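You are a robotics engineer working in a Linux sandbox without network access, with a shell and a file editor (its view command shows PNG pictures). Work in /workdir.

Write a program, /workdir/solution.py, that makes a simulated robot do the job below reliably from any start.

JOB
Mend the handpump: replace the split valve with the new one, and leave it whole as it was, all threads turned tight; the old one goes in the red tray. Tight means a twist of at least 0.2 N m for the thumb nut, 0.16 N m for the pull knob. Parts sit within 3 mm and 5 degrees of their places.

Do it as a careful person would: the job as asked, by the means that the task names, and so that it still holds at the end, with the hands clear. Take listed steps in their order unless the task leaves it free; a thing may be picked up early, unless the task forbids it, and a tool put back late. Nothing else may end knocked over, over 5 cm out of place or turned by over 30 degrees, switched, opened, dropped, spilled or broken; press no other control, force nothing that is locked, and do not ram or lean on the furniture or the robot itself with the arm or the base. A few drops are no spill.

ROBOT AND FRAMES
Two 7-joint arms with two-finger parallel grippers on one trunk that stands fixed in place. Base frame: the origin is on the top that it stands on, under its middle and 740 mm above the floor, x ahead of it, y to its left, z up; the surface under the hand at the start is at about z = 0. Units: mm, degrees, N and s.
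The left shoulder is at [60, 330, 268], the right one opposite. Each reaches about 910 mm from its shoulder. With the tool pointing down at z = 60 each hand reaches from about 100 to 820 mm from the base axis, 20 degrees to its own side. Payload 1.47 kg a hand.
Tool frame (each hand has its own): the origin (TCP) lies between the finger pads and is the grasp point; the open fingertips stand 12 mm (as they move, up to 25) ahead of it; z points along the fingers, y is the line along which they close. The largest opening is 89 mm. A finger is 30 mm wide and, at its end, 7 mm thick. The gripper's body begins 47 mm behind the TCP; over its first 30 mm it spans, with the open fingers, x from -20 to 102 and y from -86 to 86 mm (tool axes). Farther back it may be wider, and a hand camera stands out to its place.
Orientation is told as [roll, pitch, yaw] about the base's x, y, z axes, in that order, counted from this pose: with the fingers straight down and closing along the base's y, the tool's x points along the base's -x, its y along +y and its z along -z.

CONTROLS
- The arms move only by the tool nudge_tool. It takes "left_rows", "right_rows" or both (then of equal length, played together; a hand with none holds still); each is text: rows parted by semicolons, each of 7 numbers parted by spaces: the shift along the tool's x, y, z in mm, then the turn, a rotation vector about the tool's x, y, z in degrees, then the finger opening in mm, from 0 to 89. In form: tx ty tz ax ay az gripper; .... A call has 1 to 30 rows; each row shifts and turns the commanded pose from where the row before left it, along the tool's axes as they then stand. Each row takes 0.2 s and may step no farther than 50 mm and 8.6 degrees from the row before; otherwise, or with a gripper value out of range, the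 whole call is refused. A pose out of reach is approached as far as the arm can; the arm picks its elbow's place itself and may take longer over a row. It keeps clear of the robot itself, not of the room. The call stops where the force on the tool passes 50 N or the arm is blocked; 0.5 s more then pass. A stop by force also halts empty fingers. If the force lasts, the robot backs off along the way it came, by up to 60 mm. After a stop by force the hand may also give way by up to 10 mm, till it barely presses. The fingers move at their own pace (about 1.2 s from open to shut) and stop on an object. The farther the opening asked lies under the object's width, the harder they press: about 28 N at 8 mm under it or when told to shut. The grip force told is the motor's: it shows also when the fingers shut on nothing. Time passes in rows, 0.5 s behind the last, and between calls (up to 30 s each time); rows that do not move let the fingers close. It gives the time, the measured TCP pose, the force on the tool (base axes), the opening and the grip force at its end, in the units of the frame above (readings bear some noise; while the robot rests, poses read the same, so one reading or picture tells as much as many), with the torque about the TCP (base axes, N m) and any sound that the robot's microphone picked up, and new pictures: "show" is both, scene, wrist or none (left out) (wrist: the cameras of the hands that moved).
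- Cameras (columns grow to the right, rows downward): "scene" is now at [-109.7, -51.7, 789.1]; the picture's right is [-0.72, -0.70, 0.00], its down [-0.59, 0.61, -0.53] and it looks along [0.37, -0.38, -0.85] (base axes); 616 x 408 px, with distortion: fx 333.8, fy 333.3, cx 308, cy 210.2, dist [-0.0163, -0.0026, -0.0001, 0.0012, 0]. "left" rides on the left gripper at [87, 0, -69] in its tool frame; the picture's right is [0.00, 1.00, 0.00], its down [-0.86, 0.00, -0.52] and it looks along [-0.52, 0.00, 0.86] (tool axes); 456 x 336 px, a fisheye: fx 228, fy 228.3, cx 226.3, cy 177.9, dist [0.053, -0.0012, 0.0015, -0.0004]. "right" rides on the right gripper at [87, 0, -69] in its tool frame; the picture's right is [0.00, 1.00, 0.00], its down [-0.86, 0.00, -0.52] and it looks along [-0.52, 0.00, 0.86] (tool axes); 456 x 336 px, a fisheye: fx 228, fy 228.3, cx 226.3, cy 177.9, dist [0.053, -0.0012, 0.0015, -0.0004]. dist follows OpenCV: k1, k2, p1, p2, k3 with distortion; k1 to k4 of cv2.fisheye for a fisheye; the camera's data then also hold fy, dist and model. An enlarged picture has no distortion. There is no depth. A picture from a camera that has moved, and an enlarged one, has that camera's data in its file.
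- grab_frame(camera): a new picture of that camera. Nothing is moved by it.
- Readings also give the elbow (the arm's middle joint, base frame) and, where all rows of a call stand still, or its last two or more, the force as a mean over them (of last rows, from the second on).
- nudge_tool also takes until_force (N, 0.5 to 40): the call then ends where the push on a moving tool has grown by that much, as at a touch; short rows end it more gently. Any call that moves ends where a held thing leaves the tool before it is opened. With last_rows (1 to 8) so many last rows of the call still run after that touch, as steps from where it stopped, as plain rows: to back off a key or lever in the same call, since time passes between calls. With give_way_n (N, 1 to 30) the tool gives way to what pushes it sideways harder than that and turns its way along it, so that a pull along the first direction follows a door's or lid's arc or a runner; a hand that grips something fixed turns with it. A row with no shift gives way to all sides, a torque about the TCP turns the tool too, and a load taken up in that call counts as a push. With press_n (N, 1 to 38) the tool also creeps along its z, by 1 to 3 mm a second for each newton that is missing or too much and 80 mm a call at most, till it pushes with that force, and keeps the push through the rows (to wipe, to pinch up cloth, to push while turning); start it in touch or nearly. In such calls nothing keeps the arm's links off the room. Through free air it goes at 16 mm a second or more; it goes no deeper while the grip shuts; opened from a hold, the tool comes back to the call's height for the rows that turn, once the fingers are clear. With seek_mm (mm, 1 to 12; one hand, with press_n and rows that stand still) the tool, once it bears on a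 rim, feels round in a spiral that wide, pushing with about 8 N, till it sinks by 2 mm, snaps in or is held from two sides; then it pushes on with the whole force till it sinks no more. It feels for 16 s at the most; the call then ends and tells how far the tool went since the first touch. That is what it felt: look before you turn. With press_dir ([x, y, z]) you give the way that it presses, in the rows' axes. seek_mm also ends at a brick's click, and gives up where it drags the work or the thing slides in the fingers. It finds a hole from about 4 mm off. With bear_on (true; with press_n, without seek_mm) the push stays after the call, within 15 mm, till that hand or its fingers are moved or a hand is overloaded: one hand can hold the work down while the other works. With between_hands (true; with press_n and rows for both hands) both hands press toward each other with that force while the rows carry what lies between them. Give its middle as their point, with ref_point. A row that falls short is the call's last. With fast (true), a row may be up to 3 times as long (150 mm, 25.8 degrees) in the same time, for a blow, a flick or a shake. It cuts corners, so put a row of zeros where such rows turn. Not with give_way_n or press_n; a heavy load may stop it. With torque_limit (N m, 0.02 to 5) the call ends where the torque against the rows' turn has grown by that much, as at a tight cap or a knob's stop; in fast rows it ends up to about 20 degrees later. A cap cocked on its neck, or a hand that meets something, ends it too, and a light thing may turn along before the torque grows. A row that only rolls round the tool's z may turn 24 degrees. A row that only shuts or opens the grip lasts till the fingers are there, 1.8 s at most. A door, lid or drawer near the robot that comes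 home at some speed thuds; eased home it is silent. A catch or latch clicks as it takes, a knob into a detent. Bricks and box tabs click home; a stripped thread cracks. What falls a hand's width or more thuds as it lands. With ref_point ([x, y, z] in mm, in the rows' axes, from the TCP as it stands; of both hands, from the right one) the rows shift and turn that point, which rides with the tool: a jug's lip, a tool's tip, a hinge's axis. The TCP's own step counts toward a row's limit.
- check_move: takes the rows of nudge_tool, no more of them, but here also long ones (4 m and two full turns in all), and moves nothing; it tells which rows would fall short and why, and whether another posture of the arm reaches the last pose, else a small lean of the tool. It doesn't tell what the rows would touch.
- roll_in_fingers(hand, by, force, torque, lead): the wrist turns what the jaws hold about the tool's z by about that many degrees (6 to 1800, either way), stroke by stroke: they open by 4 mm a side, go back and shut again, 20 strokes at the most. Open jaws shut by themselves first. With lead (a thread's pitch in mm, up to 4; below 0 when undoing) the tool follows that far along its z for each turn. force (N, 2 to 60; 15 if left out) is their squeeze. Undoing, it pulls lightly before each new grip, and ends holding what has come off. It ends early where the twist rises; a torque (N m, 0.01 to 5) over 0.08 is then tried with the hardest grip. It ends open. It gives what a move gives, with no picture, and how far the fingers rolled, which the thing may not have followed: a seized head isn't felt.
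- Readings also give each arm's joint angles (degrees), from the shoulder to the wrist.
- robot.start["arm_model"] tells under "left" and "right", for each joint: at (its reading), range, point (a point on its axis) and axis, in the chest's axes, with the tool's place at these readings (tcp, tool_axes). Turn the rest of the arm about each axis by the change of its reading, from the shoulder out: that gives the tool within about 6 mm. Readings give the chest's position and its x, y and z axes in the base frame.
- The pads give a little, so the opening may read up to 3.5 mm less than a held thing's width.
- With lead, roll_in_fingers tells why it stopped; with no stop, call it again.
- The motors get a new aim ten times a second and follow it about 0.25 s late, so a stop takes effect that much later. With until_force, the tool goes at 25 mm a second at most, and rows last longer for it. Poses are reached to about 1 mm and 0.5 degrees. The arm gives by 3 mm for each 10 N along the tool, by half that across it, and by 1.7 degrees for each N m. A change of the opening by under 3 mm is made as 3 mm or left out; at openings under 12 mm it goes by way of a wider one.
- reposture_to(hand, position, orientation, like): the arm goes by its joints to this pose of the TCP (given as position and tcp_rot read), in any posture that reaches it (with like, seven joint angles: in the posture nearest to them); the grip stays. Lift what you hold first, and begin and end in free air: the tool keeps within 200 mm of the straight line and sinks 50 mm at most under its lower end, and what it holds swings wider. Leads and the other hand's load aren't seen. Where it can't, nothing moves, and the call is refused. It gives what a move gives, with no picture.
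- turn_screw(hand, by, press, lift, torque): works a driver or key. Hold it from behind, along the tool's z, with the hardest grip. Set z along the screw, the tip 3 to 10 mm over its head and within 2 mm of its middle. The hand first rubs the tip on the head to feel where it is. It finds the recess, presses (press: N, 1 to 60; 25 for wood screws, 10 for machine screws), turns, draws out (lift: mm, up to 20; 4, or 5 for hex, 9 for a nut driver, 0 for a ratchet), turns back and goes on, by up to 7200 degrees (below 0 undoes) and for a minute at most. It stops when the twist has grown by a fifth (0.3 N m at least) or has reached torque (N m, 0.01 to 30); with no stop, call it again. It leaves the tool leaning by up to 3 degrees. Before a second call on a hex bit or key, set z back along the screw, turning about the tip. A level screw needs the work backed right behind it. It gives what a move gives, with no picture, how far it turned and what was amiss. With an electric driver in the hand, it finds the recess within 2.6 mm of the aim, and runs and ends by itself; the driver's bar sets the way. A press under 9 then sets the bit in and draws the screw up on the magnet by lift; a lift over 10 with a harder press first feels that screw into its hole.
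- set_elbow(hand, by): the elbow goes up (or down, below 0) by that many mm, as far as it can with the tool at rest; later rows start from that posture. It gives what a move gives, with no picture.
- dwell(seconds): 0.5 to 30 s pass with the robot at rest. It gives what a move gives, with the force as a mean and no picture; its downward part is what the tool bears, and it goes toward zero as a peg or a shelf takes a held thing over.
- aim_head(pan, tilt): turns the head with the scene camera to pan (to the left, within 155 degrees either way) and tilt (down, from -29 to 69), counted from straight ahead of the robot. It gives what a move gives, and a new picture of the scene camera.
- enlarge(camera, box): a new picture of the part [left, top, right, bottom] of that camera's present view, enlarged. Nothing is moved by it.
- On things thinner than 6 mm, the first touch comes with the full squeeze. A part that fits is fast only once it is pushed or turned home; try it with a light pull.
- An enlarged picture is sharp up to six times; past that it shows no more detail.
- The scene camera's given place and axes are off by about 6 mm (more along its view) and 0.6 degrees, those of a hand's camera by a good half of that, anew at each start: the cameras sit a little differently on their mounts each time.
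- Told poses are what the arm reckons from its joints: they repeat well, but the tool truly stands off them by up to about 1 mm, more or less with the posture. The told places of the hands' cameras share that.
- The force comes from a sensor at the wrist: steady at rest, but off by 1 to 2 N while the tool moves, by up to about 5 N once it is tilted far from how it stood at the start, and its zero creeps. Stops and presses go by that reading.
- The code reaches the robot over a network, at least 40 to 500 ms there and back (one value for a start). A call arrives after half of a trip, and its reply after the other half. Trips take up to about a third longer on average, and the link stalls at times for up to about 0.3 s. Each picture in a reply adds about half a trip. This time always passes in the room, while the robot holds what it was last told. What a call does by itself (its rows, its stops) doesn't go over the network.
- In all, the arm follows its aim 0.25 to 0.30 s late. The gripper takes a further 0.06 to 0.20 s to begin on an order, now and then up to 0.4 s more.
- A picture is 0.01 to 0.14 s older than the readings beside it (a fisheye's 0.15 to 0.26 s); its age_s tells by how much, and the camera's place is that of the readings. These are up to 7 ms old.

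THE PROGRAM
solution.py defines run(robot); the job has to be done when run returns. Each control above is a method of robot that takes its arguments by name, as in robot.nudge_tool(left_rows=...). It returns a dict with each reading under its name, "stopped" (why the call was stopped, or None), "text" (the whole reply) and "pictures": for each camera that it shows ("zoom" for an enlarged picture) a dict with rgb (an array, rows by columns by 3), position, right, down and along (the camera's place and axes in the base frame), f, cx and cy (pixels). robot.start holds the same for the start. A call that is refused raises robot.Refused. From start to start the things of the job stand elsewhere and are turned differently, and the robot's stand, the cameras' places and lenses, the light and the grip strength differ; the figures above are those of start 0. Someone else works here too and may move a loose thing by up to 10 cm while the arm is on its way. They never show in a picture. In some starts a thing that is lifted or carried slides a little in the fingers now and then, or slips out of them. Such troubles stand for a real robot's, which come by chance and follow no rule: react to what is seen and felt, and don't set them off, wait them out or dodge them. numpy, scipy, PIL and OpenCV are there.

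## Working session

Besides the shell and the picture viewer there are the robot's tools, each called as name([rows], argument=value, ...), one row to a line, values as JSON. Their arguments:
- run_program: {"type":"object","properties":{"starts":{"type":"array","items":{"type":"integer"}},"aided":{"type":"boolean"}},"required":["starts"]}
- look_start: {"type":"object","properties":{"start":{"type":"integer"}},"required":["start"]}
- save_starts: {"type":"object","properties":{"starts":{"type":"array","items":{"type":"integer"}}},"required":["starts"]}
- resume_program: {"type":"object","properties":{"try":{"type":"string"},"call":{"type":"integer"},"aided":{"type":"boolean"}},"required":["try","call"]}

Start 0 reads:
t: 0.0
left_position: [319.9, -17.8, 456.2]
left_tcp_rot: [0.0, 0.0, 0.0]
left_contact_force: [-0.1, -0.1, 0.0]
left_ft_torque: [0.01, -0.01, 0.0]
left_width: 88.8
left_finger_force: 0.1
left_joint angles: [48.0, -3.2, 4.9, 82.5, 0.3, 100.7, -127.0]
left_elbow: [81.0, 300.2, 564.0]
right_position: [327.3, -330.3, 357.0]
right_tcp_rot: [0.0, 0.0, 0.0]
right_contact_force: [0.0, 0.0, 0.0]
right_ft_torque: [0.0, 0.0, 0.0]
right_width: 88.8
right_finger_force: 0.2
right_joint angles: [60.8, -55.0, -32.9, 128.2, -26.9, 100.7, -144.9]
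right_elbow: [-20.0, -530.8, 472.0]
chest position: [-0.0, 0.0, 267.9]
chest axes: [[1.0, 0.0, 0.0], [0.0, 1.0, 0.0], [0.0, 0.0, 1.0]]
head pan, tilt: [-45.8, 57.9]
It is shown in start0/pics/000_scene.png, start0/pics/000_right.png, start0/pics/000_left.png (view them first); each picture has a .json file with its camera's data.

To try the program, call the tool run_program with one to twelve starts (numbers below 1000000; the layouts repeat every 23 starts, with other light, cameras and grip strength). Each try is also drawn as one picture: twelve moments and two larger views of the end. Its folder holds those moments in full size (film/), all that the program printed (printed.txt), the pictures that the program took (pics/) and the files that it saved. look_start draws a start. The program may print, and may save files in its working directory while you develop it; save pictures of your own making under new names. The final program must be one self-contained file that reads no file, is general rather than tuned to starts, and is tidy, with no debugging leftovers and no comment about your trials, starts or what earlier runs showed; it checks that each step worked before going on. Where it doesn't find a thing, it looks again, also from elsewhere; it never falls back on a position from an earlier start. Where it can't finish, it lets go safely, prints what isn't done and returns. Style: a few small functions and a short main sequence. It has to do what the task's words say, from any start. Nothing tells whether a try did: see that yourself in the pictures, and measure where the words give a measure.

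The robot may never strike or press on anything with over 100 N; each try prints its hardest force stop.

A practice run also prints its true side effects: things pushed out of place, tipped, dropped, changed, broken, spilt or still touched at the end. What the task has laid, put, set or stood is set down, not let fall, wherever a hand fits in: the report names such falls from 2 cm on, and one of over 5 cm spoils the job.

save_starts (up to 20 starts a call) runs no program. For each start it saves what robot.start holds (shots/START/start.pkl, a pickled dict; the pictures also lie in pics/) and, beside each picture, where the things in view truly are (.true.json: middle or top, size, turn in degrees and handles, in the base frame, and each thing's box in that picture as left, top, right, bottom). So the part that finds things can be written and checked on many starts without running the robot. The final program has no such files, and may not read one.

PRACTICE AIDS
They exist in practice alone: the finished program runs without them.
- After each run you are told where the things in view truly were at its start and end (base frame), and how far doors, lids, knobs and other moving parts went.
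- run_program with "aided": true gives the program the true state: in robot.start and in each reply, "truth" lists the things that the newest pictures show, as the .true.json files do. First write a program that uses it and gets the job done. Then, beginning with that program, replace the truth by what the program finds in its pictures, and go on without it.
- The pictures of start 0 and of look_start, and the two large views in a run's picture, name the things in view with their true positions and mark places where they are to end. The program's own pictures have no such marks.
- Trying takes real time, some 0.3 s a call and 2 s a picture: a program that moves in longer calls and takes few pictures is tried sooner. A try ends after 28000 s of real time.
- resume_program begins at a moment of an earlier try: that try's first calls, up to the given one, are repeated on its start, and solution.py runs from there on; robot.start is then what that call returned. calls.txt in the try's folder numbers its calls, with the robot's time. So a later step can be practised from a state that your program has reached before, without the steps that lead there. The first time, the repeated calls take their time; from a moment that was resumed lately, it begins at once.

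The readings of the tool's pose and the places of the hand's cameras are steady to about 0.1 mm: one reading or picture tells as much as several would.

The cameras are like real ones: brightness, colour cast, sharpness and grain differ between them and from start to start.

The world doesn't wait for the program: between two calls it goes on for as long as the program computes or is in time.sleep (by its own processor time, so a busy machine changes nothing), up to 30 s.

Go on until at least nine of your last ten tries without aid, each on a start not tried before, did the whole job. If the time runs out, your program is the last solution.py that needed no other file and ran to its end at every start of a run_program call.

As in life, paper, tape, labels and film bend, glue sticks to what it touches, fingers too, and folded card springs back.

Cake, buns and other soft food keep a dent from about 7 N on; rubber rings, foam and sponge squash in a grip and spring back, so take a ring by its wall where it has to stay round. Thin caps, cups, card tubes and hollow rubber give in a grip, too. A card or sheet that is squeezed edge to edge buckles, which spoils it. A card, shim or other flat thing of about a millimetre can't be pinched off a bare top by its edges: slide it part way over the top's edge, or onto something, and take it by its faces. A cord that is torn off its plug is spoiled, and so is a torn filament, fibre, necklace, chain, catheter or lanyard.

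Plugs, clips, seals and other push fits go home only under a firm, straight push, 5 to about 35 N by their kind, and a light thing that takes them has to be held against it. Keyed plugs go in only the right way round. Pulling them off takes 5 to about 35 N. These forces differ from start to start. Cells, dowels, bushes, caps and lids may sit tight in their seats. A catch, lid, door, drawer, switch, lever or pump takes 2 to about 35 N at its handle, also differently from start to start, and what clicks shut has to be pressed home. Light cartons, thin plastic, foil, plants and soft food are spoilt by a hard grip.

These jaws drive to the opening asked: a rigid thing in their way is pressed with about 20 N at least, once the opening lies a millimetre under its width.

```bash
cd /workdir; ls -laR . | head -50; for f in start0/pics/*.json; do echo $f; cat $f; echo; done; nproc; free -g; python3 -V; pip list 2>/dev/null
```

```text
.:
total 16
drwxr-xr-x  4 agent agent 4096 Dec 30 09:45 .
drwxr-xr-x 22 root  root  4096 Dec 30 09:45 ..
drwxr-xr-x  2 agent agent 4096 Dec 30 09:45 pics
drwxr-xr-x  3 agent agent 4096 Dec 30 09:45 start0

./pics:
total 8
drwxr-xr-x 2 agent agent 4096 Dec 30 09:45 .
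drwxr-xr-x 4 agent agent 4096 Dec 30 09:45 ..

./start0:
total 12
drwxr-xr-x 3 agent agent 4096 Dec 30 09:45 .
drwxr-xr-x 4 agent agent 4096 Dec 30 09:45 ..
drwxr-xr-x 2 agent agent 4096 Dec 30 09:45 pics

./start0/pics:
total 860
drwxr-xr-x 2 agent agent   4096 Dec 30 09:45 .
drwxr-xr-x 3 agent agent   4096 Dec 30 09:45 ..
-rw-r--r-- 1 agent agent    267 Jan  1  1970 000_left.json
-rw-r--r-- 1 agent agent 227543 Jan  1  1970 000_left.png
-rw-r--r-- 1 agent agent    265 Jan  1  1970 000_right.json
-rw-r--r-- 1 agent agent 241179 Jan  1  1970 000_right.png
-rw-r--r-- 1 agent agent    275 Jan  1  1970 000_scene.json
-rw-r--r-- 1 agent agent 385759 Jan  1  1970 000_scene.png
start0/pics/000_left.json
{"position": [233.2, -16.7, 525.0], "right": [0.0009, 1.0, 0.0014], "down": [0.8561, -0.0015, 0.5168], "along": [0.5168, 0.0007, -0.8561], "f": 228.0, "cx": 226.3, "cy": 177.9, "fy": 228.3, "dist": [0.053, -0.0012, 0.0015, -0.0004], "model": "fisheye", "age_s": 0.23}
start0/pics/000_right.json
{"position": [240.0, -330.5, 426.4], "right": [0.0011, 1.0, 0.0017], "down": [0.856, -0.0018, 0.517], "along": [0.5171, 0.0009, -0.856], "f": 228.0, "cx": 226.3, "cy": 177.9, "fy": 228.3, "dist": [0.053, -0.0012, 0.0015, -0.0004], "model": "fisheye", "age_s": 0.18}
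start0/pics/000_scene.json
{"position": [-109.7, -51.7, 789.1], "right": [-0.717, -0.6971, 0.0], "down": [-0.5903, 0.6071, -0.5319], "along": [0.3708, -0.3814, -0.8468], "f": 333.8, "cx": 308.0, "cy": 210.2, "fy": 333.3, "dist": [-0.0163, -0.0026, -0.0001, 0.0012, 0], "model": "radial", "age_s": 0.04}
2
               total        used        free      shared  buff/cache   available
Mem:               3           0           3           0           0           3
Swap:              0           0           0
Python 3.13.15
```

View /workdir/start0/pics/000_scene.png

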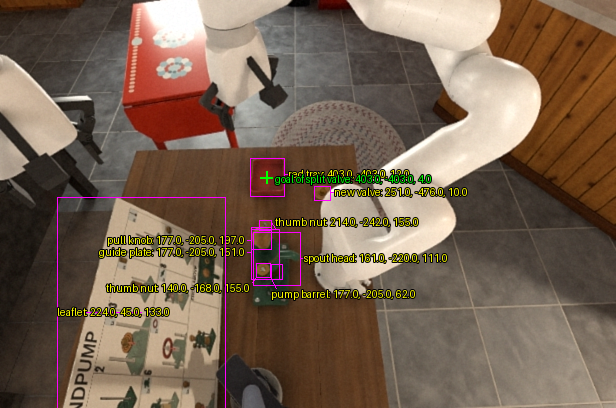

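View /workdir/start0/pics/000_right.png

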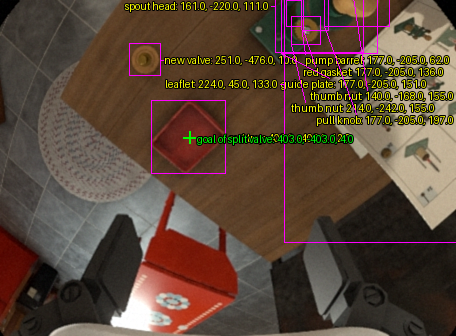

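View /workdir/start0/pics/000_left.png

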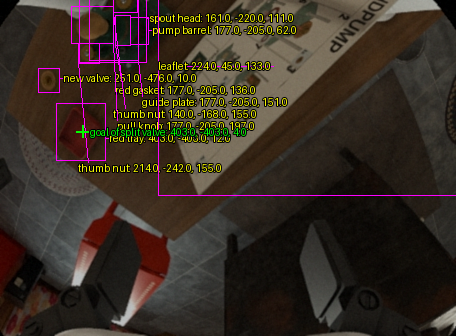

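save_starts(starts=[0,1,2,3,4,5,6,7,8,9,10,11,12,13,14,15,16,17,18,19])

```text
shots/0: start.pkl, pics/000_scene.true.json, pics/000_right.true.json, pics/000_left.true.json
shots/1: start.pkl, pics/000_scene.true.json, pics/000_right.true.json, pics/000_left.true.json
shots/2: start.pkl, pics/000_scene.true.json, pics/000_right.true.json, pics/000_left.true.json
shots/3: start.pkl, pics/000_scene.true.json, pics/000_right.true.json, pics/000_left.true.json
shots/4: start.pkl, pics/000_scene.true.json, pics/000_right.true.json, pics/000_left.true.json
shots/5: start.pkl, pics/000_scene.true.json, pics/000_right.true.json, pics/000_left.true.json
shots/6: start.pkl, pics/000_scene.true.json, pics/000_right.true.json, pics/000_left.true.json
shots/7: start.pkl, pics/000_scene.true.json, pics/000_right.true.json, pics/000_left.true.json
shots/8: start.pkl, pics/000_scene.true.json, pics/000_right.true.json, pics/000_left.true.json
shots/9: start.pkl, pics/000_scene.true.json, pics/000_right.true.json, pics/000_left.true.json
shots/10: start.pkl, pics/000_scene.true.json, pics/000_right.true.json, pics/000_left.true.json
shots/11: start.pkl, pics/000_scene.true.json, pics/000_right.true.json, pics/000_left.true.json
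shots/12: start.pkl, pics/000_scene.true.json, pics/000_right.true.json, pics/000_left.true.json
shots/13: start.pkl, pics/000_scene.true.json, pics/000_right.true.json, pics/000_left.true.json
shots/14: start.pkl, pics/000_scene.true.json, pics/000_right.true.json, pics/000_left.true.json
shots/15: start.pkl, pics/000_scene.true.json, pics/000_right.true.json, pics/000_left.true.json
shots/16: start.pkl, pics/000_scene.true.json, pics/000_right.true.json, pics/000_left.true.json
shots/17: start.pkl, pics/000_scene.true.json, pics/000_right.true.json, pics/000_left.true.json
shots/18: start.pkl, pics/000_scene.true.json, pics/000_right.true.json, pics/000_left.true.json
shots/19: start.pkl, pics/000_scene.true.json, pics/000_right.true.json, pics/000_left.true.json
```

```bash
cd /workdir; ls shots/0 shots/0/*; cat shots/0/pics/*.true.json | head -200; python3 -c "
import numpy, scipy, cv2, PIL; print(numpy.__version__, scipy.__version__, cv2.__version__, PIL.__version__)"; python3 -c "import matplotlib"
```

```text
shots/0/start.pkl

shots/0:
pics
start.pkl

shots/0/pics:
000_left.json
000_left.png
000_left.true.json
000_right.json
000_right.png
000_right.true.json
000_scene.json
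000_scene.png
000_scene.true.json
{"time_s": 0.0, "things": [{"name": "new valve", "centre": [251.0, -476.0, 10.0], "size": [52.0, 52.0, 19.0], "yaw": -101.0, "tilt": 0, "foot_top_z": [0.0, 19.0], "box": [38, 68, 59, 92]}, {"name": "pump barrel", "centre": [177.0, -205.0, 62.0], "size": [52.0, 52.0, 68.0], "yaw": -45.0, "tilt": 0, "foot_top_z": [28.0, 96.0], "box": [130, 17, 148, 44]}, {"name": "spout head", "centre": [161.0, -220.0, 111.0], "size": [127.0, 103.0, 45.0], "yaw": -45.0, "tilt": 0, "foot_top_z": [89.0, 134.0], "box": [79, -5, 146, 62]}, {"name": "red gasket", "centre": [177.0, -205.0, 136.0], "size": [59.0, 59.0, 5.0], "yaw": -45.0, "tilt": 0, "foot_top_z": [134.0, 139.0], "box": [115, 15, 130, 45]}, {"name": "guide plate", "centre": [177.0, -205.0, 151.0], "size": [127.0, 60.0, 24.0], "yaw": -45.0, "tilt": 0, "foot_top_z": [139.0, 163.0], "box": [89, -4, 138, 60]}, {"name": "thumb nut", "centre": [140.0, -168.0, 155.0], "size": [25.0, 25.0, 16.0], "yaw": -45.0, "tilt": 0, "foot_top_z": [147.0, 163.0], "box": [113, -11, 137, 12]}, {"name": "thumb nut", "centre": [214.0, -242.0, 155.0], "size": [25.0, 25.0, 16.0], "yaw": -45.0, "tilt": 0, "foot_top_z": [147.0, 163.0], "box": [78, 43, 99, 63]}, {"name": "pull knob", "centre": [177.0, -205.0, 197.0], "size": [40.0, 40.0, 47.0], "yaw": -45.0, "tilt": 0, "foot_top_z": [173.0, 220.0], "box": [71, 6, 113, 43]}, {"name": "red tray", "top": [403.0, -403.0, 4.0], "size": [112.0, 88.0], "yaw": -45.0}, {"name": "red tray", "centre": [403.0, -403.0, 12.0], "size": [120.0, 96.0, 24.0], "yaw": -45.0, "tilt": 0, "foot_top_z": [0.0, 24.0], "box": [56, 103, 105, 160]}, {"name": "leaflet", "centre": [224.0, 45.0, 133.0], "size": [420.0, 193.0, 265.0], "yaw": -41.0, "tilt": 0, "foot_top_z": [0.0, 265.0], "box": [158, -63, 465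, 195]}]}{"time_s": 0.0, "things": [{"name": "new valve", "centre": [251.0, -476.0, 10.0], "size": [52.0, 52.0, 19.0], "yaw": -101.0, "tilt": 0, "foot_top_z": [0.0, 19.0], "box": [129, 43, 160, 75]}, {"name": "pump barrel", "centre": [177.0, -205.0, 62.0], "size": [52.0, 52.0, 68.0], "yaw": -45.0, "tilt": 0, "foot_top_z": [28.0, 96.0], "box": [286, 0, 301, 26]}, {"name": "spout head", "centre": [161.0, -220.0, 111.0], "size": [127.0, 103.0, 45.0], "yaw": -45.0, "tilt": 0, "foot_top_z": [89.0, 134.0], "box": [275, -35, 363, 52]}, {"name": "red gasket", "centre": [177.0, -205.0, 136.0], "size": [59.0, 59.0, 5.0], "yaw": -45.0, "tilt": 0, "foot_top_z": [134.0, 139.0], "box": [303, -12, 328, 30]}, {"name": "guide plate", "centre": [177.0, -205.0, 151.0], "size": [127.0, 60.0, 24.0], "yaw": -45.0, "tilt": 0, "foot_top_z": [139.0, 163.0], "box": [281, -38, 377, 53]}, {"name": "thumb nut", "centre": [140.0, -168.0, 155.0], "size": [25.0, 25.0, 16.0], "yaw": -45.0, "tilt": 0, "foot_top_z": [147.0, 163.0], "box": [352, -35, 382, -10]}, {"name": "thumb nut", "centre": [214.0, -242.0, 155.0], "size": [25.0, 25.0, 16.0], "yaw": -45.0, "tilt": 0, "foot_top_z": [147.0, 163.0], "box": [291, 16, 320, 44]}, {"name": "pull knob", "centre": [177.0, -205.0, 197.0], "size": [40.0, 40.0, 47.0], "yaw": -45.0, "tilt": 0, "foot_top_z": [173.0, 220.0], "box": [324, -31, 389, 26]}, {"name": "red tray", "top": [403.0, -403.0, 4.0], "size": [112.0, 88.0], "yaw": -45.0}, {"name": "red tray", "centre": [403.0, -403.0, 12.0], "size": [120.0, 96.0, 24.0], "yaw": -45.0, "tilt": 0, "foot_top_z": [0.0, 24.0], "box": [151, 100, 225, 173]}, {"name": "leaflet", "centre": [224.0, 45.0, 133.0], "size": [420.0, 193.0, 265.0], "yaw": -41.0, "tilt": 0, "foot_top_z": [0.0, 265.0], "box": [284, -78, 501, 242]}]}{"time_s":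 0.0, "things": [{"name": "new valve", "centre": [251.0, -476.0, 10.0], "size": [52.0, 52.0, 19.0], "yaw": -101.0, "tilt": 0, "foot_top_z": [0.0, 19.0], "box": [314, 186, 330, 200]}, {"name": "pump barrel", "centre": [177.0, -205.0, 62.0], "size": [52.0, 52.0, 68.0], "yaw": -45.0, "tilt": 0, "foot_top_z": [28.0, 96.0], "box": [271, 264, 282, 279]}, {"name": "spout head", "centre": [161.0, -220.0, 111.0], "size": [127.0, 103.0, 45.0], "yaw": -45.0, "tilt": 0, "foot_top_z": [89.0, 134.0], "box": [253, 232, 300, 285]}, {"name": "red gasket", "centre": [177.0, -205.0, 136.0], "size": [59.0, 59.0, 5.0], "yaw": -45.0, "tilt": 0, "foot_top_z": [134.0, 139.0]}, {"name": "guide plate", "centre": [177.0, -205.0, 151.0], "size": [127.0, 60.0, 24.0], "yaw": -45.0, "tilt": 0, "foot_top_z": [139.0, 163.0], "box": [251, 229, 279, 279]}, {"name": "thumb nut", "centre": [140.0, -168.0, 155.0], "size": [25.0, 25.0, 16.0], "yaw": -45.0, "tilt": 0, "foot_top_z": [147.0, 163.0], "box": [256, 263, 270, 277]}, {"name": "thumb nut", "centre": [214.0, -242.0, 155.0], "size": [25.0, 25.0, 16.0], "yaw": -45.0, "tilt": 0, "foot_top_z": [147.0, 163.0], "box": [259, 220, 271, 230]}, {"name": "pull knob", "centre": [177.0, -205.0, 197.0], "size": [40.0, 40.0, 47.0], "yaw": -45.0, "tilt": 0, "foot_top_z": [173.0, 220.0], "box": [251, 227, 271, 249]}, {"name": "red tray", "top": [403.0, -403.0, 4.0], "size": [112.0, 88.0], "yaw": -45.0}, {"name": "red tray", "centre": [403.0, -403.0, 12.0], "size": [120.0, 96.0, 24.0], "yaw": -45.0, "tilt": 0, "foot_top_z": [0.0, 24.0], "box": [250, 158, 284, 196]}, {"name": "leaflet", "centre": [224.0, 45.0, 133.0], "size": [420.0, 193.0, 265.0], "yaw": -41.0, "tilt": 0, "foot_top_z": [0.0, 265.0], "box": [57, 197, 225, 426]}]}2.3.5 1.16.1 4.12.0 12.3.0Traceback (most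 recent call last):
  File "<string>", line 1, in <module>
    import matplotlib
ModuleNotFoundError: No module named 'matplotlib'
```

save_starts(starts=[20,21,22,23,24,25])

```text
shots/20: start.pkl, pics/000_scene.true.json, pics/000_right.true.json, pics/000_left.true.json
shots/21: start.pkl, pics/000_scene.true.json, pics/000_right.true.json, pics/000_left.true.json
shots/22: start.pkl, pics/000_scene.true.json, pics/000_right.true.json, pics/000_left.true.json
shots/23: start.pkl, pics/000_scene.true.json, pics/000_right.true.json, pics/000_left.true.json
shots/24: start.pkl, pics/000_scene.true.json, pics/000_right.true.json, pics/000_left.true.json
shots/25: start.pkl, pics/000_scene.true.json, pics/000_right.true.json, pics/000_left.true.json
```

```bash
cd /workdir; cat > lib_show.py <<'E'
import json,pickle,glob,numpy as np
for s in range(26):
    st=pickle.load(open(f'shots/{s}/start.pkl','rb'))
    th={}
    for c in ['scene','left','right']:
        for t in json.load(open(f'shots/{s}/pics/000_{c}.true.json'))['things']:
            if 'centre' in t: th[(t['name'],tuple(t['centre']))]=t
    print('---',s, st['left_position'],st['right_position'],st['head pan, tilt'] if 'head pan, tilt' in st else None, st['chest position'])
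    for k,t in th.items(): print('   ',t['name'],t['centre'],t['size'],t['yaw'],t['foot_top_z'])
st=pickle.load(open(f'shots/0/start.pkl','rb'))
for k,v in st.items():
    if k!='pictures': print(k,repr(v))
E
python3 lib_show.py
```

```text
--- 0 [319.9, -17.8, 456.2] [327.3, -330.3, 357.0] [-45.8, 57.9] [-0.0, 0.0, 267.9]
    new valve [251.0, -476.0, 10.0] [52.0, 52.0, 19.0] -101.0 [0.0, 19.0]
    pump barrel [177.0, -205.0, 62.0] [52.0, 52.0, 68.0] -45.0 [28.0, 96.0]
    spout head [161.0, -220.0, 111.0] [127.0, 103.0, 45.0] -45.0 [89.0, 134.0]
    red gasket [177.0, -205.0, 136.0] [59.0, 59.0, 5.0] -45.0 [134.0, 139.0]
    guide plate [177.0, -205.0, 151.0] [127.0, 60.0, 24.0] -45.0 [139.0, 163.0]
    thumb nut [140.0, -168.0, 155.0] [25.0, 25.0, 16.0] -45.0 [147.0, 163.0]
    thumb nut [214.0, -242.0, 155.0] [25.0, 25.0, 16.0] -45.0 [147.0, 163.0]
    pull knob [177.0, -205.0, 197.0] [40.0, 40.0, 47.0] -45.0 [173.0, 220.0]
    red tray [403.0, -403.0, 12.0] [120.0, 96.0, 24.0] -45.0 [0.0, 24.0]
    leaflet [224.0, 45.0, 133.0] [420.0, 193.0, 265.0] -41.0 [0.0, 265.0]
--- 1 [319.0, -30.8, 446.0] [433.1, -476.8, 410.2] [-41.5, 57.5] [-0.0, -0.1, 268.0]
    new valve [369.0, -388.0, 10.0] [52.0, 52.0, 19.0] -61.0 [0.0, 19.0]
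    pump barrel [247.0, -276.0, 62.0] [52.0, 52.0, 68.0] -45.0 [28.0, 96.0]
    spout head [232.0, -291.0, 111.0] [127.0, 103.0, 45.0] -45.0 [89.0, 134.0]
    red gasket [247.0, -276.0, 136.0] [59.0, 59.0, 5.0] -45.0 [134.0, 139.0]
    guide plate [247.0, -276.0, 151.0] [127.0, 60.0, 24.0] -45.0 [139.0, 163.0]
    thumb nut [211.0, -239.0, 155.0] [25.0, 25.0, 16.0] -45.0 [147.0, 163.0]
    thumb nut [284.0, -313.0, 155.0] [25.0, 25.0, 16.0] -45.0 [147.0, 163.0]
    pull knob [247.0, -276.0, 197.0] [40.0, 40.0, 47.0] -45.0 [173.0, 220.0]
    leaflet [286.0, -74.0, 133.0] [420.0, 193.0, 265.0] -45.0 [0.0, 265.0]
    red tray [245.0, -476.0, 12.0] [120.0, 96.0, 24.0] -92.0 [0.0, 24.0]
--- 2 [351.1, 173.8, 456.9] [357.8, -158.3, 450.1] [-2.3, 70.1] [0.1, -0.1, 267.9]
    new valve [230.0, -87.0, 10.0] [52.0, 52.0, 19.0] 90.0 [0.0, 19.0]
    pump barrel [180.0, 30.0, 62.0] [52.0, 52.0, 68.0] -90.0 [28.0, 96.0]
    spout head [158.0, 30.0, 111.0] [127.0, 103.0, 45.0] -90.0 [89.0, 134.0]
    red gasket [180.0, 30.0, 136.0] [59.0, 59.0, 5.0] -90.0 [134.0, 139.0]
    guide plate [180.0, 30.0, 151.0] [127.0, 60.0, 24.0] -90.0 [139.0, 163.0]
    thumb nut [180.0, 82.0, 155.0] [25.0, 25.0, 16.0] -90.0 [147.0, 163.0]
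    thumb nut [180.0, -22.0, 155.0] [25.0, 25.0, 16.0] -90.0 [147.0, 163.0]
    pull knob [180.0, 30.0, 197.0] [40.0, 40.0, 47.0] -90.0 [173.0, 220.0]
    leaflet [445.0, 280.0, 133.0] [420.0, 193.0, 265.0] -83.0 [0.0, 265.0]
--- 3 [361.3, 150.6, 418.9] [339.1, -196.5, 439.6] [9.1, 65.2] [0.0, 0.0, 268.0]
    new valve [450.0, 71.0, 10.0] [52.0, 52.0, 19.0] -32.0 [0.0, 19.0]
    pump barrel [134.0, -35.0, 62.0] [52.0, 52.0, 68.0] 45.0 [28.0, 96.0]
    spout head [150.0, -51.0, 111.0] [127.0, 103.0, 45.0] 45.0 [89.0, 134.0]
    red gasket [134.0, -35.0, 136.0] [59.0, 59.0, 5.0] 45.0 [134.0, 139.0]
    guide plate [134.0, -35.0, 151.0] [127.0, 60.0, 24.0] 45.0 [139.0, 163.0]
    thumb nut [98.0, -72.0, 155.0] [25.0, 25.0, 16.0] 45.0 [147.0, 163.0]
    thumb nut [171.0, 1.0, 155.0] [25.0, 25.0, 16.0] 45.0 [147.0, 163.0]
    pull knob [134.0, -35.0, 197.0] [40.0, 40.0, 47.0] 45.0 [173.0, 220.0]
    red tray [308.0, 83.0, 12.0] [120.0, 96.0, 24.0] -45.0 [0.0, 24.0]
--- 4 [318.5, -30.6, 427.6] [391.7, -537.5, 456.2] [-39.2, 66.0] [0.1, 0.1, 268.0]
    new valve [212.0, -429.0, 10.0] [52.0, 52.0, 19.0] -165.0 [0.0, 19.0]
    pump barrel [247.0, -276.0, 62.0] [52.0, 52.0, 68.0] -45.0 [28.0, 96.0]
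    spout head [232.0, -291.0, 111.0] [127.0, 103.0, 45.0] -45.0 [89.0, 134.0]
    red gasket [247.0, -276.0, 136.0] [59.0, 59.0, 5.0] -45.0 [134.0, 139.0]
    guide plate [247.0, -276.0, 151.0] [127.0, 60.0, 24.0] -45.0 [139.0, 163.0]
    thumb nut [211.0, -239.0, 155.0] [25.0, 25.0, 16.0] -45.0 [147.0, 163.0]
    thumb nut [284.0, -313.0, 155.0] [25.0, 25.0, 16.0] -45.0 [147.0, 163.0]
    pull knob [247.0, -276.0, 197.0] [40.0, 40.0, 47.0] -45.0 [173.0, 220.0]
    leaflet [296.0, -47.0, 133.0] [420.0, 193.0, 265.0] -42.0 [0.0, 265.0]
--- 5 [391.4, -11.8, 432.7] [549.6, -329.6, 357.4] [-50.2, 63.1] [-0.0, 0.1, 268.0]
    new valve [278.0, -328.0, 10.0] [52.0, 52.0, 19.0] -148.0 [0.0, 19.0]
    pump barrel [177.0, -205.0, 62.0] [52.0, 52.0, 68.0] -45.0 [28.0, 96.0]
    spout head [161.0, -220.0, 111.0] [127.0, 103.0, 45.0] -45.0 [89.0, 134.0]
    red gasket [177.0, -205.0, 136.0] [59.0, 59.0, 5.0] -45.0 [134.0, 139.0]
    guide plate [177.0, -205.0, 151.0] [127.0, 60.0, 24.0] -45.0 [139.0, 163.0]
    thumb nut [140.0, -168.0, 155.0] [25.0, 25.0, 16.0] -45.0 [147.0, 163.0]
    thumb nut [214.0, -242.0, 155.0] [25.0, 25.0, 16.0] -45.0 [147.0, 163.0]
    pull knob [177.0, -205.0, 197.0] [40.0, 40.0, 47.0] -45.0 [173.0, 220.0]
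    leaflet [230.0, 43.0, 133.0] [420.0, 193.0, 265.0] -36.0 [0.0, 265.0]
--- 6 [318.2, -35.7, 468.4] [375.1, -480.2, 423.6] [-24.4, 67.8] [0.1, 0.0, 268.1]
    new valve [434.0, 7.0, 10.0] [52.0, 52.0, 19.0] 126.0 [0.0, 19.0]
    pump barrel [64.0, -106.0, 62.0] [52.0, 52.0, 68.0] 45.0 [28.0, 96.0]
    pump plunger [64.0, -106.0, 115.0] [44.0, 42.0, 144.0] 45.0 [43.0, 187.0]
    spout head [79.0, -121.0, 111.0] [127.0, 103.0, 45.0] 45.0 [89.0, 134.0]
    red gasket [64.0, -106.0, 136.0] [59.0, 59.0, 5.0] 45.0 [134.0, 139.0]
    guide plate [64.0, -106.0, 151.0] [127.0, 60.0, 24.0] 45.0 [139.0, 163.0]
    thumb nut [27.0, -143.0, 155.0] [25.0, 25.0, 16.0] 45.0 [147.0, 163.0]
    thumb nut [100.0, -69.0, 155.0] [25.0, 25.0, 16.0] 45.0 [147.0, 163.0]
    pull knob [64.0, -106.0, 197.0] [40.0, 40.0, 47.0] 45.0 [173.0, 220.0]
--- 7 [388.6, -44.0, 360.4] [434.0, -330.3, 357.1] [-28.3, 61.1] [0.3, 0.1, 268.1]
    new valve [367.0, -513.0, 10.0] [52.0, 52.0, 19.0] -99.0 [0.0, 19.0]
    pump barrel [177.0, -205.0, 62.0] [52.0, 52.0, 68.0] -45.0 [28.0, 96.0]
    pump plunger [177.0, -205.0, 115.0] [44.0, 42.0, 144.0] -45.0 [43.0, 187.0]
    spout head [161.0, -220.0, 111.0] [127.0, 103.0, 45.0] -45.0 [89.0, 134.0]
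    red gasket [177.0, -205.0, 136.0] [59.0, 59.0, 5.0] -45.0 [134.0, 139.0]
    guide plate [177.0, -205.0, 151.0] [127.0, 60.0, 24.0] -45.0 [139.0, 163.0]
    thumb nut [140.0, -168.0, 155.0] [25.0, 25.0, 16.0] -45.0 [147.0, 163.0]
    thumb nut [214.0, -242.0, 155.0] [25.0, 25.0, 16.0] -45.0 [147.0, 163.0]
    pull knob [177.0, -205.0, 197.0] [40.0, 40.0, 47.0] -45.0 [173.0, 220.0]
    leaflet [219.0, 40.0, 133.0] [420.0, 193.0, 265.0] -43.0 [0.0, 265.0]
    red tray [295.0, -370.0, 12.0] [120.0, 96.0, 24.0] -139.0 [0.0, 24.0]
--- 8 [314.5, -59.8, 428.4] [270.3, -283.7, 429.4] [-52.4, 60.9] [0.1, 0.2, 268.0]
    new valve [243.0, -522.0, 10.0] [52.0, 52.0, 19.0] -153.0 [0.0, 19.0]
    pump barrel [247.0, -276.0, 62.0] [52.0, 52.0, 68.0] -45.0 [28.0, 96.0]
    spout head [232.0, -291.0, 111.0] [127.0, 103.0, 45.0] -45.0 [89.0, 134.0]
    red gasket [247.0, -276.0, 136.0] [59.0, 59.0, 5.0] -45.0 [134.0, 139.0]
    guide plate [247.0, -276.0, 151.0] [127.0, 60.0, 24.0] -45.0 [139.0, 163.0]
    thumb nut [211.0, -239.0, 155.0] [25.0, 25.0, 16.0] -45.0 [147.0, 163.0]
    thumb nut [284.0, -313.0, 155.0] [25.0, 25.0, 16.0] -45.0 [147.0, 163.0]
    pull knob [247.0, -276.0, 197.0] [40.0, 40.0, 47.0] -45.0 [173.0, 220.0]
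    leaflet [287.0, -42.0, 133.0] [420.0, 193.0, 265.0] -41.0 [0.0, 265.0]
--- 9 [390.9, -24.4, 379.5] [344.2, -379.8, 460.2] [-39.0, 60.5] [0.1, 0.2, 268.0]
    new valve [267.0, -523.0, 10.0] [52.0, 52.0, 19.0] -179.0 [0.0, 19.0]
    pump barrel [177.0, -205.0, 62.0] [52.0, 52.0, 68.0] -45.0 [28.0, 96.0]
    spout head [161.0, -220.0, 111.0] [127.0, 103.0, 45.0] -45.0 [89.0, 134.0]
    red gasket [177.0, -205.0, 136.0] [59.0, 59.0, 5.0] -45.0 [134.0, 139.0]
    guide plate [177.0, -205.0, 151.0] [127.0, 60.0, 24.0] -45.0 [139.0, 163.0]
    thumb nut [140.0, -168.0, 155.0] [25.0, 25.0, 16.0] -45.0 [147.0, 163.0]
    thumb nut [214.0, -242.0, 155.0] [25.0, 25.0, 16.0] -45.0 [147.0, 163.0]
    pull knob [177.0, -205.0, 197.0] [40.0, 40.0, 47.0] -45.0 [173.0, 220.0]
    leaflet [222.0, 43.0, 133.0] [420.0, 193.0, 265.0] -48.0 [0.0, 265.0]
--- 10 [314.9, -60.2, 463.3] [385.5, -478.2, 461.7] [-38.4, 54.7] [0.0, -0.2, 268.0]
    new valve [221.0, -476.0, 10.0] [52.0, 52.0, 19.0] 9.0 [0.0, 19.0]
    pump barrel [247.0, -276.0, 62.0] [52.0, 52.0, 68.0] -45.0 [28.0, 96.0]
    spout head [232.0, -291.0, 111.0] [127.0, 103.0, 45.0] -45.0 [89.0, 134.0]
    red gasket [247.0, -276.0, 136.0] [59.0, 59.0, 5.0] -45.0 [134.0, 139.0]
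    guide plate [247.0, -276.0, 151.0] [127.0, 60.0, 24.0] -45.0 [139.0, 163.0]
    thumb nut [211.0, -239.0, 155.0] [25.0, 25.0, 16.0] -45.0 [147.0, 163.0]
    thumb nut [284.0, -313.0, 155.0] [25.0, 25.0, 16.0] -45.0 [147.0, 163.0]
    pull knob [247.0, -276.0, 197.0] [40.0, 40.0, 47.0] -45.0 [173.0, 220.0]
    leaflet [252.0, -3.0, 133.0] [420.0, 193.0, 265.0] -39.0 [0.0, 265.0]
--- 11 [380.1, 94.2, 452.8] [416.5, -260.6, 469.9] [-12.5, 59.5] [-0.1, -0.2, 268.0]
    new valve [421.0, 56.0, 10.0] [52.0, 52.0, 19.0] -3.0 [0.0, 19.0]
    pump barrel [134.0, -35.0, 62.0] [52.0, 52.0, 68.0] 45.0 [28.0, 96.0]
    spout head [150.0, -51.0, 111.0] [127.0, 103.0, 45.0] 45.0 [89.0, 134.0]
    red gasket [134.0, -35.0, 136.0] [59.0, 59.0, 5.0] 45.0 [134.0, 139.0]
    guide plate [134.0, -35.0, 151.0] [127.0, 60.0, 24.0] 45.0 [139.0, 163.0]
    thumb nut [98.0, -72.0, 155.0] [25.0, 25.0, 16.0] 45.0 [147.0, 163.0]
    thumb nut [171.0, 1.0, 155.0] [25.0, 25.0, 16.0] 45.0 [147.0, 163.0]
    pull knob [134.0, -35.0, 197.0] [40.0, 40.0, 47.0] 45.0 [173.0, 220.0]
--- 12 [377.7, 103.6, 411.4] [348.9, -177.6, 441.3] [-14.9, 62.1] [0.0, 0.1, 268.0]
    new valve [13.0, -121.0, 10.0] [52.0, 52.0, 19.0] -3.0 [0.0, 19.0]
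    pump barrel [180.0, 30.0, 62.0] [52.0, 52.0, 68.0] -90.0 [28.0, 96.0]
    spout head [158.0, 30.0, 111.0] [127.0, 103.0, 45.0] -90.0 [89.0, 134.0]
    red gasket [180.0, 30.0, 136.0] [59.0, 59.0, 5.0] -90.0 [134.0, 139.0]
    guide plate [180.0, 30.0, 151.0] [127.0, 60.0, 24.0] -90.0 [139.0, 163.0]
    thumb nut [180.0, 82.0, 155.0] [25.0, 25.0, 16.0] -90.0 [147.0, 163.0]
    thumb nut [180.0, -22.0, 155.0] [25.0, 25.0, 16.0] -90.0 [147.0, 163.0]
    pull knob [180.0, 30.0, 197.0] [40.0, 40.0, 47.0] -90.0 [173.0, 220.0]
    leaflet [462.0, 278.0, 133.0] [420.0, 193.0, 265.0] -86.0 [0.0, 265.0]
--- 13 [369.2, 130.1, 408.3] [365.4, -140.4, 441.4] [-7.7, 69.2] [-0.0, 0.1, 268.0]
    new valve [269.0, 119.0, 10.0] [52.0, 52.0, 19.0] 121.0 [0.0, 19.0]
    pump barrel [120.0, -30.0, 62.0] [52.0, 52.0, 68.0] 90.0 [28.0, 96.0]
    spout head [142.0, -30.0, 111.0] [127.0, 103.0, 45.0] 90.0 [89.0, 134.0]
    red gasket [120.0, -30.0, 136.0] [59.0, 59.0, 5.0] 90.0 [134.0, 139.0]
    guide plate [120.0, -30.0, 151.0] [127.0, 60.0, 24.0] 90.0 [139.0, 163.0]
    thumb nut [120.0, -82.0, 155.0] [25.0, 25.0, 16.0] 90.0 [147.0, 163.0]
    thumb nut [120.0, 22.0, 155.0] [25.0, 25.0, 16.0] 90.0 [147.0, 163.0]
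    pull knob [120.0, -30.0, 197.0] [40.0, 40.0, 47.0] 90.0 [173.0, 220.0]
--- 14 [316.2, -49.6, 393.8] [303.3, -467.5, 390.9] [-31.3, 60.4] [0.1, -0.1, 268.0]
    new valve [316.0, -511.0, 10.0] [52.0, 52.0, 19.0] -178.0 [0.0, 19.0]
    pump barrel [247.0, -276.0, 62.0] [52.0, 52.0, 68.0] -45.0 [28.0, 96.0]
    spout head [232.0, -291.0, 111.0] [127.0, 103.0, 45.0] -45.0 [89.0, 134.0]
    red gasket [247.0, -276.0, 136.0] [59.0, 59.0, 5.0] -45.0 [134.0, 139.0]
    guide plate [247.0, -276.0, 151.0] [127.0, 60.0, 24.0] -45.0 [139.0, 163.0]
    thumb nut [211.0, -239.0, 155.0] [25.0, 25.0, 16.0] -45.0 [147.0, 163.0]
    thumb nut [284.0, -313.0, 155.0] [25.0, 25.0, 16.0] -45.0 [147.0, 163.0]
    pull knob [247.0, -276.0, 197.0] [40.0, 40.0, 47.0] -45.0 [173.0, 220.0]
    leaflet [326.0, -54.0, 133.0] [420.0, 193.0, 265.0] -60.0 [0.0, 265.0]
    red tray [198.0, -414.0, 12.0] [120.0, 96.0, 24.0] -8.0 [0.0, 24.0]
--- 15 [387.7, -58.0, 339.3] [411.9, -493.4, 411.1] [-14.4, 69.1] [0.1, -0.1, 268.2]
    new valve [297.0, -60.0, 10.0] [52.0, 52.0, 19.0] 161.0 [0.0, 19.0]
    pump barrel [64.0, -106.0, 62.0] [52.0, 52.0, 68.0] 45.0 [28.0, 96.0]
    spout head [79.0, -121.0, 111.0] [127.0, 103.0, 45.0] 45.0 [89.0, 134.0]
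    guide plate [64.0, -106.0, 151.0] [127.0, 60.0, 24.0] 45.0 [139.0, 163.0]
    thumb nut [27.0, -143.0, 155.0] [25.0, 25.0, 16.0] 45.0 [147.0, 163.0]
    thumb nut [100.0, -69.0, 155.0] [25.0, 25.0, 16.0] 45.0 [147.0, 163.0]
    pull knob [64.0, -106.0, 197.0] [40.0, 40.0, 47.0] 45.0 [173.0, 220.0]
    red tray [262.0, 120.0, 12.0] [120.0, 96.0, 24.0] 45.0 [0.0, 24.0]
--- 16 [391.0, -14.0, 403.8] [311.5, -438.0, 447.9] [-36.8, 56.5] [0.1, 0.1, 268.0]
    new valve [217.0, -511.0, 10.0] [52.0, 52.0, 19.0] 43.0 [0.0, 19.0]
    pump barrel [247.0, -276.0, 62.0] [52.0, 52.0, 68.0] -45.0 [28.0, 96.0]
    spout head [232.0, -291.0, 111.0] [127.0, 103.0, 45.0] -45.0 [89.0, 134.0]
    red gasket [247.0, -276.0, 136.0] [59.0, 59.0, 5.0] -45.0 [134.0, 139.0]
    guide plate [247.0, -276.0, 151.0] [127.0, 60.0, 24.0] -45.0 [139.0, 163.0]
    thumb nut [211.0, -239.0, 155.0] [25.0, 25.0, 16.0] -45.0 [147.0, 163.0]
    thumb nut [284.0, -313.0, 155.0] [25.0, 25.0, 16.0] -45.0 [147.0, 163.0]
    pull knob [247.0, -276.0, 197.0] [40.0, 40.0, 47.0] -45.0 [173.0, 220.0]
    leaflet [318.0, -61.0, 133.0] [420.0, 193.0, 265.0] -33.0 [0.0, 265.0]
--- 17 [316.4, -50.8, 381.6] [373.6, -528.9, 426.9] [-18.3, 70.3] [0.0, -0.1, 268.0]
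    new valve [180.0, -224.0, 10.0] [52.0, 52.0, 19.0] -152.0 [0.0, 19.0]
    pump barrel [64.0, -177.0, 62.0] [52.0, 52.0, 68.0] 45.0 [28.0, 96.0]
    spout head [79.0, -192.0, 111.0] [127.0, 103.0, 45.0] 45.0 [89.0, 134.0]
    red gasket [64.0, -177.0, 136.0] [59.0, 59.0, 5.0] 45.0 [134.0, 139.0]
    guide plate [64.0, -177.0, 151.0] [127.0, 60.0, 24.0] 45.0 [139.0, 163.0]
    thumb nut [27.0, -214.0, 155.0] [25.0, 25.0, 16.0] 45.0 [147.0, 163.0]
    thumb nut [100.0, -140.0, 155.0] [25.0, 25.0, 16.0] 45.0 [147.0, 163.0]
    pull knob [64.0, -177.0, 197.0] [40.0, 40.0, 47.0] 45.0 [173.0, 220.0]
    red tray [185.0, -52.0, 12.0] [120.0, 96.0, 24.0] 148.0 [0.0, 24.0]
--- 18 [363.8, 145.0, 423.0] [376.7, -107.1, 468.2] [6.1, 61.0] [-0.0, -0.0, 268.3]
    new valve [320.0, 203.0, 10.0] [52.0, 52.0, 19.0] -9.0 [0.0, 19.0]
    pump barrel [120.0, -30.0, 62.0] [52.0, 52.0, 68.0] 90.0 [28.0, 96.0]
    spout head [142.0, -30.0, 111.0] [127.0, 103.0, 45.0] 90.0 [89.0, 134.0]
    red gasket [120.0, -30.0, 136.0] [59.0, 59.0, 5.0] 90.0 [134.0, 139.0]
    guide plate [120.0, -30.0, 151.0] [127.0, 60.0, 24.0] 90.0 [139.0, 163.0]
    thumb nut [120.0, -82.0, 155.0] [25.0, 25.0, 16.0] 90.0 [147.0, 163.0]
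    thumb nut [120.0, 22.0, 155.0] [25.0, 25.0, 16.0] 90.0 [147.0, 163.0]
    pull knob [120.0, -30.0, 197.0] [40.0, 40.0, 47.0] 90.0 [173.0, 220.0]
--- 19 [315.1, -56.6, 428.5] [331.4, -370.2, 407.1] [-6.2, 67.2] [0.1, -0.0, 268.1]
    new valve [187.0, 14.0, 10.0] [52.0, 52.0, 19.0] -152.0 [0.0, 19.0]
    pump barrel [64.0, -106.0, 62.0] [52.0, 52.0, 68.0] 45.0 [28.0, 96.0]
    pump plunger [64.0, -106.0, 115.0] [44.0, 42.0, 144.0] 45.0 [43.0, 187.0]
    spout head [79.0, -121.0, 111.0] [127.0, 103.0, 45.0] 45.0 [89.0, 134.0]
    red gasket [64.0, -106.0, 136.0] [59.0, 59.0, 5.0] 45.0 [134.0, 139.0]
    guide plate [64.0, -106.0, 151.0] [127.0, 60.0, 24.0] 45.0 [139.0, 163.0]
    thumb nut [27.0, -143.0, 155.0] [25.0, 25.0, 16.0] 45.0 [147.0, 163.0]
    thumb nut [100.0, -69.0, 155.0] [25.0, 25.0, 16.0] 45.0 [147.0, 163.0]
    pull knob [64.0, -106.0, 197.0] [40.0, 40.0, 47.0] 45.0 [173.0, 220.0]
    red tray [405.0, -23.0, 12.0] [120.0, 96.0, 24.0] -133.0 [0.0, 24.0]
--- 20 [380.8, 94.1, 458.8] [329.7, -211.5, 366.0] [9.1, 70.6] [0.1, 0.2, 268.0]
    new valve [227.0, -39.0, 10.0] [52.0, 52.0, 19.0] -136.0 [0.0, 19.0]
    pump barrel [120.0, -30.0, 62.0] [52.0, 52.0, 68.0] 90.0 [28.0, 96.0]
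    spout head [142.0, -30.0, 111.0] [127.0, 103.0, 45.0] 90.0 [89.0, 134.0]
    red gasket [120.0, -30.0, 136.0] [59.0, 59.0, 5.0] 90.0 [134.0, 139.0]
    guide plate [120.0, -30.0, 151.0] [127.0, 60.0, 24.0] 90.0 [139.0, 163.0]
    thumb nut [120.0, -82.0, 155.0] [25.0, 25.0, 16.0] 90.0 [147.0, 163.0]
    thumb nut [120.0, 22.0, 155.0] [25.0, 25.0, 16.0] 90.0 [147.0, 163.0]
    pull knob [120.0, -30.0, 197.0] [40.0, 40.0, 47.0] 90.0 [173.0, 220.0]
--- 21 [366.7, 136.6, 457.6] [351.0, -173.5, 469.1] [-2.3, 62.4] [-0.1, 0.0, 268.2]
    new valve [4.0, -168.0, 10.0] [52.0, 52.0, 19.0] -68.0 [0.0, 19.0]
    pump barrel [180.0, 30.0, 62.0] [52.0, 52.0, 68.0] -90.0 [28.0, 96.0]
    spout head [158.0, 30.0, 111.0] [127.0, 103.0, 45.0] -90.0 [89.0, 134.0]
    red gasket [180.0, 30.0, 136.0] [59.0, 59.0, 5.0] -90.0 [134.0, 139.0]
    guide plate [180.0, 30.0, 151.0] [127.0, 60.0, 24.0] -90.0 [139.0, 163.0]
    thumb nut [180.0, 82.0, 155.0] [25.0, 25.0, 16.0] -90.0 [147.0, 163.0]
    thumb nut [180.0, -22.0, 155.0] [25.0, 25.0, 16.0] -90.0 [147.0, 163.0]
    pull knob [180.0, 30.0, 197.0] [40.0, 40.0, 47.0] -90.0 [173.0, 220.0]
    leaflet [456.0, 271.0, 133.0] [420.0, 193.0, 265.0] -76.0 [0.0, 265.0]
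--- 22 [371.8, 123.1, 431.8] [370.0, -128.3, 429.8] [5.9, 67.5] [0.0, -0.1, 267.9]
    new valve [224.0, 47.0, 10.0] [52.0, 52.0, 19.0] 89.0 [0.0, 19.0]
    pump barrel [120.0, -30.0, 62.0] [52.0, 52.0, 68.0] 90.0 [28.0, 96.0]
    spout head [142.0, -30.0, 111.0] [127.0, 103.0, 45.0] 90.0 [89.0, 134.0]
    red gasket [120.0, -30.0, 136.0] [59.0, 59.0, 5.0] 90.0 [134.0, 139.0]
    guide plate [120.0, -30.0, 151.0] [127.0, 60.0, 24.0] 90.0 [139.0, 163.0]
    thumb nut [120.0, -82.0, 155.0] [25.0, 25.0, 16.0] 90.0 [147.0, 163.0]
    thumb nut [120.0, 22.0, 155.0] [25.0, 25.0, 16.0] 90.0 [147.0, 163.0]
    pull knob [120.0, -30.0, 197.0] [40.0, 40.0, 47.0] 90.0 [173.0, 220.0]
--- 23 [317.0, -45.5, 377.8] [433.8, -330.3, 357.0] [-54.2, 62.9] [-0.2, 0.0, 267.9]
    new valve [251.0, -476.0, 10.0] [52.0, 52.0, 19.0] -101.0 [0.0, 19.0]
    pump barrel [177.0, -205.0, 62.0] [52.0, 52.0, 68.0] -45.0 [28.0, 96.0]
    pump plunger [177.0, -205.0, 115.0] [44.0, 42.0, 144.0] -45.0 [43.0, 187.0]
    spout head [161.0, -220.0, 111.0] [127.0, 103.0, 45.0] -45.0 [89.0, 134.0]
    red gasket [177.0, -205.0, 136.0] [59.0, 59.0, 5.0] -45.0 [134.0, 139.0]
    guide plate [177.0, -205.0, 151.0] [127.0, 60.0, 24.0] -45.0 [139.0, 163.0]
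    thumb nut [140.0, -168.0, 155.0] [25.0, 25.0, 16.0] -45.0 [147.0, 163.0]
    thumb nut [214.0, -242.0, 155.0] [25.0, 25.0, 16.0] -45.0 [147.0, 163.0]
    pull knob [177.0, -205.0, 197.0] [40.0, 40.0, 47.0] -45.0 [173.0, 220.0]
    leaflet [224.0, 45.0, 133.0] [420.0, 193.0, 265.0] -41.0 [0.0, 265.0]
    red tray [403.0, -403.0, 12.0] [120.0, 96.0, 24.0] -45.0 [0.0, 24.0]
--- 24 [317.2, -46.6, 385.3] [402.5, -525.1, 436.5] [-51.3, 64.4] [0.0, 0.1, 268.0]
    new valve [369.0, -388.0, 10.0] [52.0, 52.0, 19.0] -61.0 [0.0, 19.0]
    pump barrel [247.0, -276.0, 62.0] [52.0, 52.0, 68.0] -45.0 [28.0, 96.0]
    spout head [232.0, -291.0, 111.0] [127.0, 103.0, 45.0] -45.0 [89.0, 134.0]
    red gasket [247.0, -276.0, 136.0] [59.0, 59.0, 5.0] -45.0 [134.0, 139.0]
    guide plate [247.0, -276.0, 151.0] [127.0, 60.0, 24.0] -45.0 [139.0, 163.0]
    thumb nut [211.0, -239.0, 155.0] [25.0, 25.0, 16.0] -45.0 [147.0, 163.0]
    thumb nut [284.0, -313.0, 155.0] [25.0, 25.0, 16.0] -45.0 [147.0, 163.0]
    pull knob [247.0, -276.0, 197.0] [40.0, 40.0, 47.0] -45.0 [173.0, 220.0]
    leaflet [286.0, -74.0, 133.0] [420.0, 193.0, 265.0] -45.0 [0.0, 265.0]
--- 25 [363.9, 144.0, 418.8] [361.5, -150.2, 433.3] [0.9, 70.3] [0.1, 0.0, 267.9]
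    new valve [230.0, -87.0, 10.0] [52.0, 52.0, 19.0] 90.0 [0.0, 19.0]
    pump barrel [180.0, 30.0, 62.0] [52.0, 52.0, 68.0] -90.0 [28.0, 96.0]
    spout head [158.0, 30.0, 111.0] [127.0, 103.0, 45.0] -90.0 [89.0, 134.0]
    red gasket [180.0, 30.0, 136.0] [59.0, 59.0, 5.0] -90.0 [134.0, 139.0]
    guide plate [180.0, 30.0, 151.0] [127.0, 60.0, 24.0] -90.0 [139.0, 163.0]
    thumb nut [180.0, 82.0, 155.0] [25.0, 25.0, 16.0] -90.0 [147.0, 163.0]
    thumb nut [180.0, -22.0, 155.0] [25.0, 25.0, 16.0] -90.0 [147.0, 163.0]
    pull knob [180.0, 30.0, 197.0] [40.0, 40.0, 47.0] -90.0 [173.0, 220.0]
    leaflet [445.0, 280.0, 133.0] [420.0, 193.0, 265.0] -83.0 [0.0, 265.0]
stopped None
text 't: 0.0\nleft_position: [319.9, -17.8, 456.2]\nleft_tcp_rot: [0.0, 0.0, 0.0]\nleft_contact_force: [-0.1, -0.1, 0.0]\nleft_ft_torque: [0.01, -0.01, 0.0]\nleft_width: 88.8\nleft_finger_force: 0.1\nleft_joint angles: [48.0, -3.2, 4.9, 82.5, 0.3, 100.7, -127.0]\nleft_elbow: [81.0, 300.2, 564.0]\nright_position: [327.3, -330.3, 357.0]\nright_tcp_rot: [0.0, 0.0, 0.0]\nright_contact_force: [0.0, 0.0, 0.0]\nright_ft_torque: [0.0, 0.0, 0.0]\nright_width: 88.8\nright_finger_force: 0.2\nright_joint angles: [60.8, -55.0, -32.9, 128.2, -26.9, 100.7, -144.9]\nright_elbow: [-20.0, -530.8, 472.0]\nchest position: [-0.0, 0.0, 267.9]\nchest axes: [[1.0, 0.0, 0.0], [0.0, 1.0, 0.0], [0.0, 0.0, 1.0]]\nhead pan, tilt: [-45.8, 57.9]'
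t 0.0
left_position [319.9, -17.8, 456.2]
left_tcp_rot [0.0, 0.0, 0.0]
left_contact_force [-0.1, -0.1, 0.0]
left_ft_torque [0.01, -0.01, 0.0]
left_width 88.8
left_finger_force 0.1
left_joint angles [48.0, -3.2, 4.9, 82.5, 0.3, 100.7, -127.0]
left_elbow [81.0, 300.2, 564.0]
right_position [327.3, -330.3, 357.0]
right_tcp_rot [0.0, 0.0, 0.0]
right_contact_force [0.0, 0.0, 0.0]
right_ft_torque [0.0, 0.0, 0.0]
right_width 88.8
right_finger_force 0.2
right_joint angles [60.8, -55.0, -32.9, 128.2, -26.9, 100.7, -144.9]
right_elbow [-20.0, -530.8, 472.0]
chest position [-0.0, 0.0, 267.9]
chest axes [[1.0, 0.0, 0.0], [0.0, 1.0, 0.0], [0.0, 0.0, 1.0]]
head pan, tilt [-45.8, 57.9]
arm_model {'left': {'at': [48.03, -3.21, 4.91, 82.53, 0.27, 100.68, -127.0], 'range': [[-175.0, 175.0], [-116.0, 118.0], [-175.0, 175.0], [-3.0, 181.0], [-175.0, 175.0], [-95.0, 178.0], [-175.0, 175.0]], 'point': [[60.0, 330.0, 0.0], [60.0, 330.0, 0.0], [49.0, 342.2, 292.6], [80.6, 300.4, 295.5], [274.3, 42.8, 435.0], [274.3, 42.8, 435.0], [320.1, -17.8, 338.0]], 'axis': [[0.0, 0.0, -1.0], [0.7435, 0.6687, 0.0], [0.0374, -0.0416, -0.9984], [0.7979, 0.6028, 0.0048], [-0.5917, 0.7847, -0.185], [0.7984, 0.6021, 0.0002], [0.0, -0.0003, 1.0]], 'slides': [False, False, False, False, False, False, False], 'tcp': [320.1, -17.8, 188.2], 'tool_axes': [[-1.0, -0.0003, 0.0], [-0.0003, 1.0, 0.0003], [0.0, 0.0003, -1.0]]}, 'right': {'at': [60.82, -55.03, -32.87, 128.22, -26.89, 100.7, -144.89], 'range': [[-175.0, 175.0], [-116.0, 118.0], [-175.0, 175.0], [-3.0, 181.0], [-175.0, 175.0], [-95.0, 178.0], [-175.0, 175.0]], 'point': [[60.0, -330.0, 0.0], [60.0, -330.0, 0.0], [-57.1, -539.6, 168.0], [-19.9, -531.5, 204.1], [265.1, -374.0, 335.7], [265.1, -374.0, 335.7], [327.3, -330.3, 238.8]], 'axis': [[0.0, 0.0, 1.0], [-0.8731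, 0.4875, 0.0], [-0.3995, -0.7155, 0.5731], [-0.5817, 0.6811, 0.4447], [0.8038, 0.565, 0.1861], [-0.5751, 0.8181, 0.0005], [0.0001, 0.0007, -1.0]], 'slides': [False, False, False, False, False, False, False], 'tcp': [327.3, -330.2, 89.0], 'tool_axes': [[-1.0, 0.0001, -0.0001], [0.0001, 1.0, 0.0007], [0.0001, 0.0007, -1.0]]}}
```

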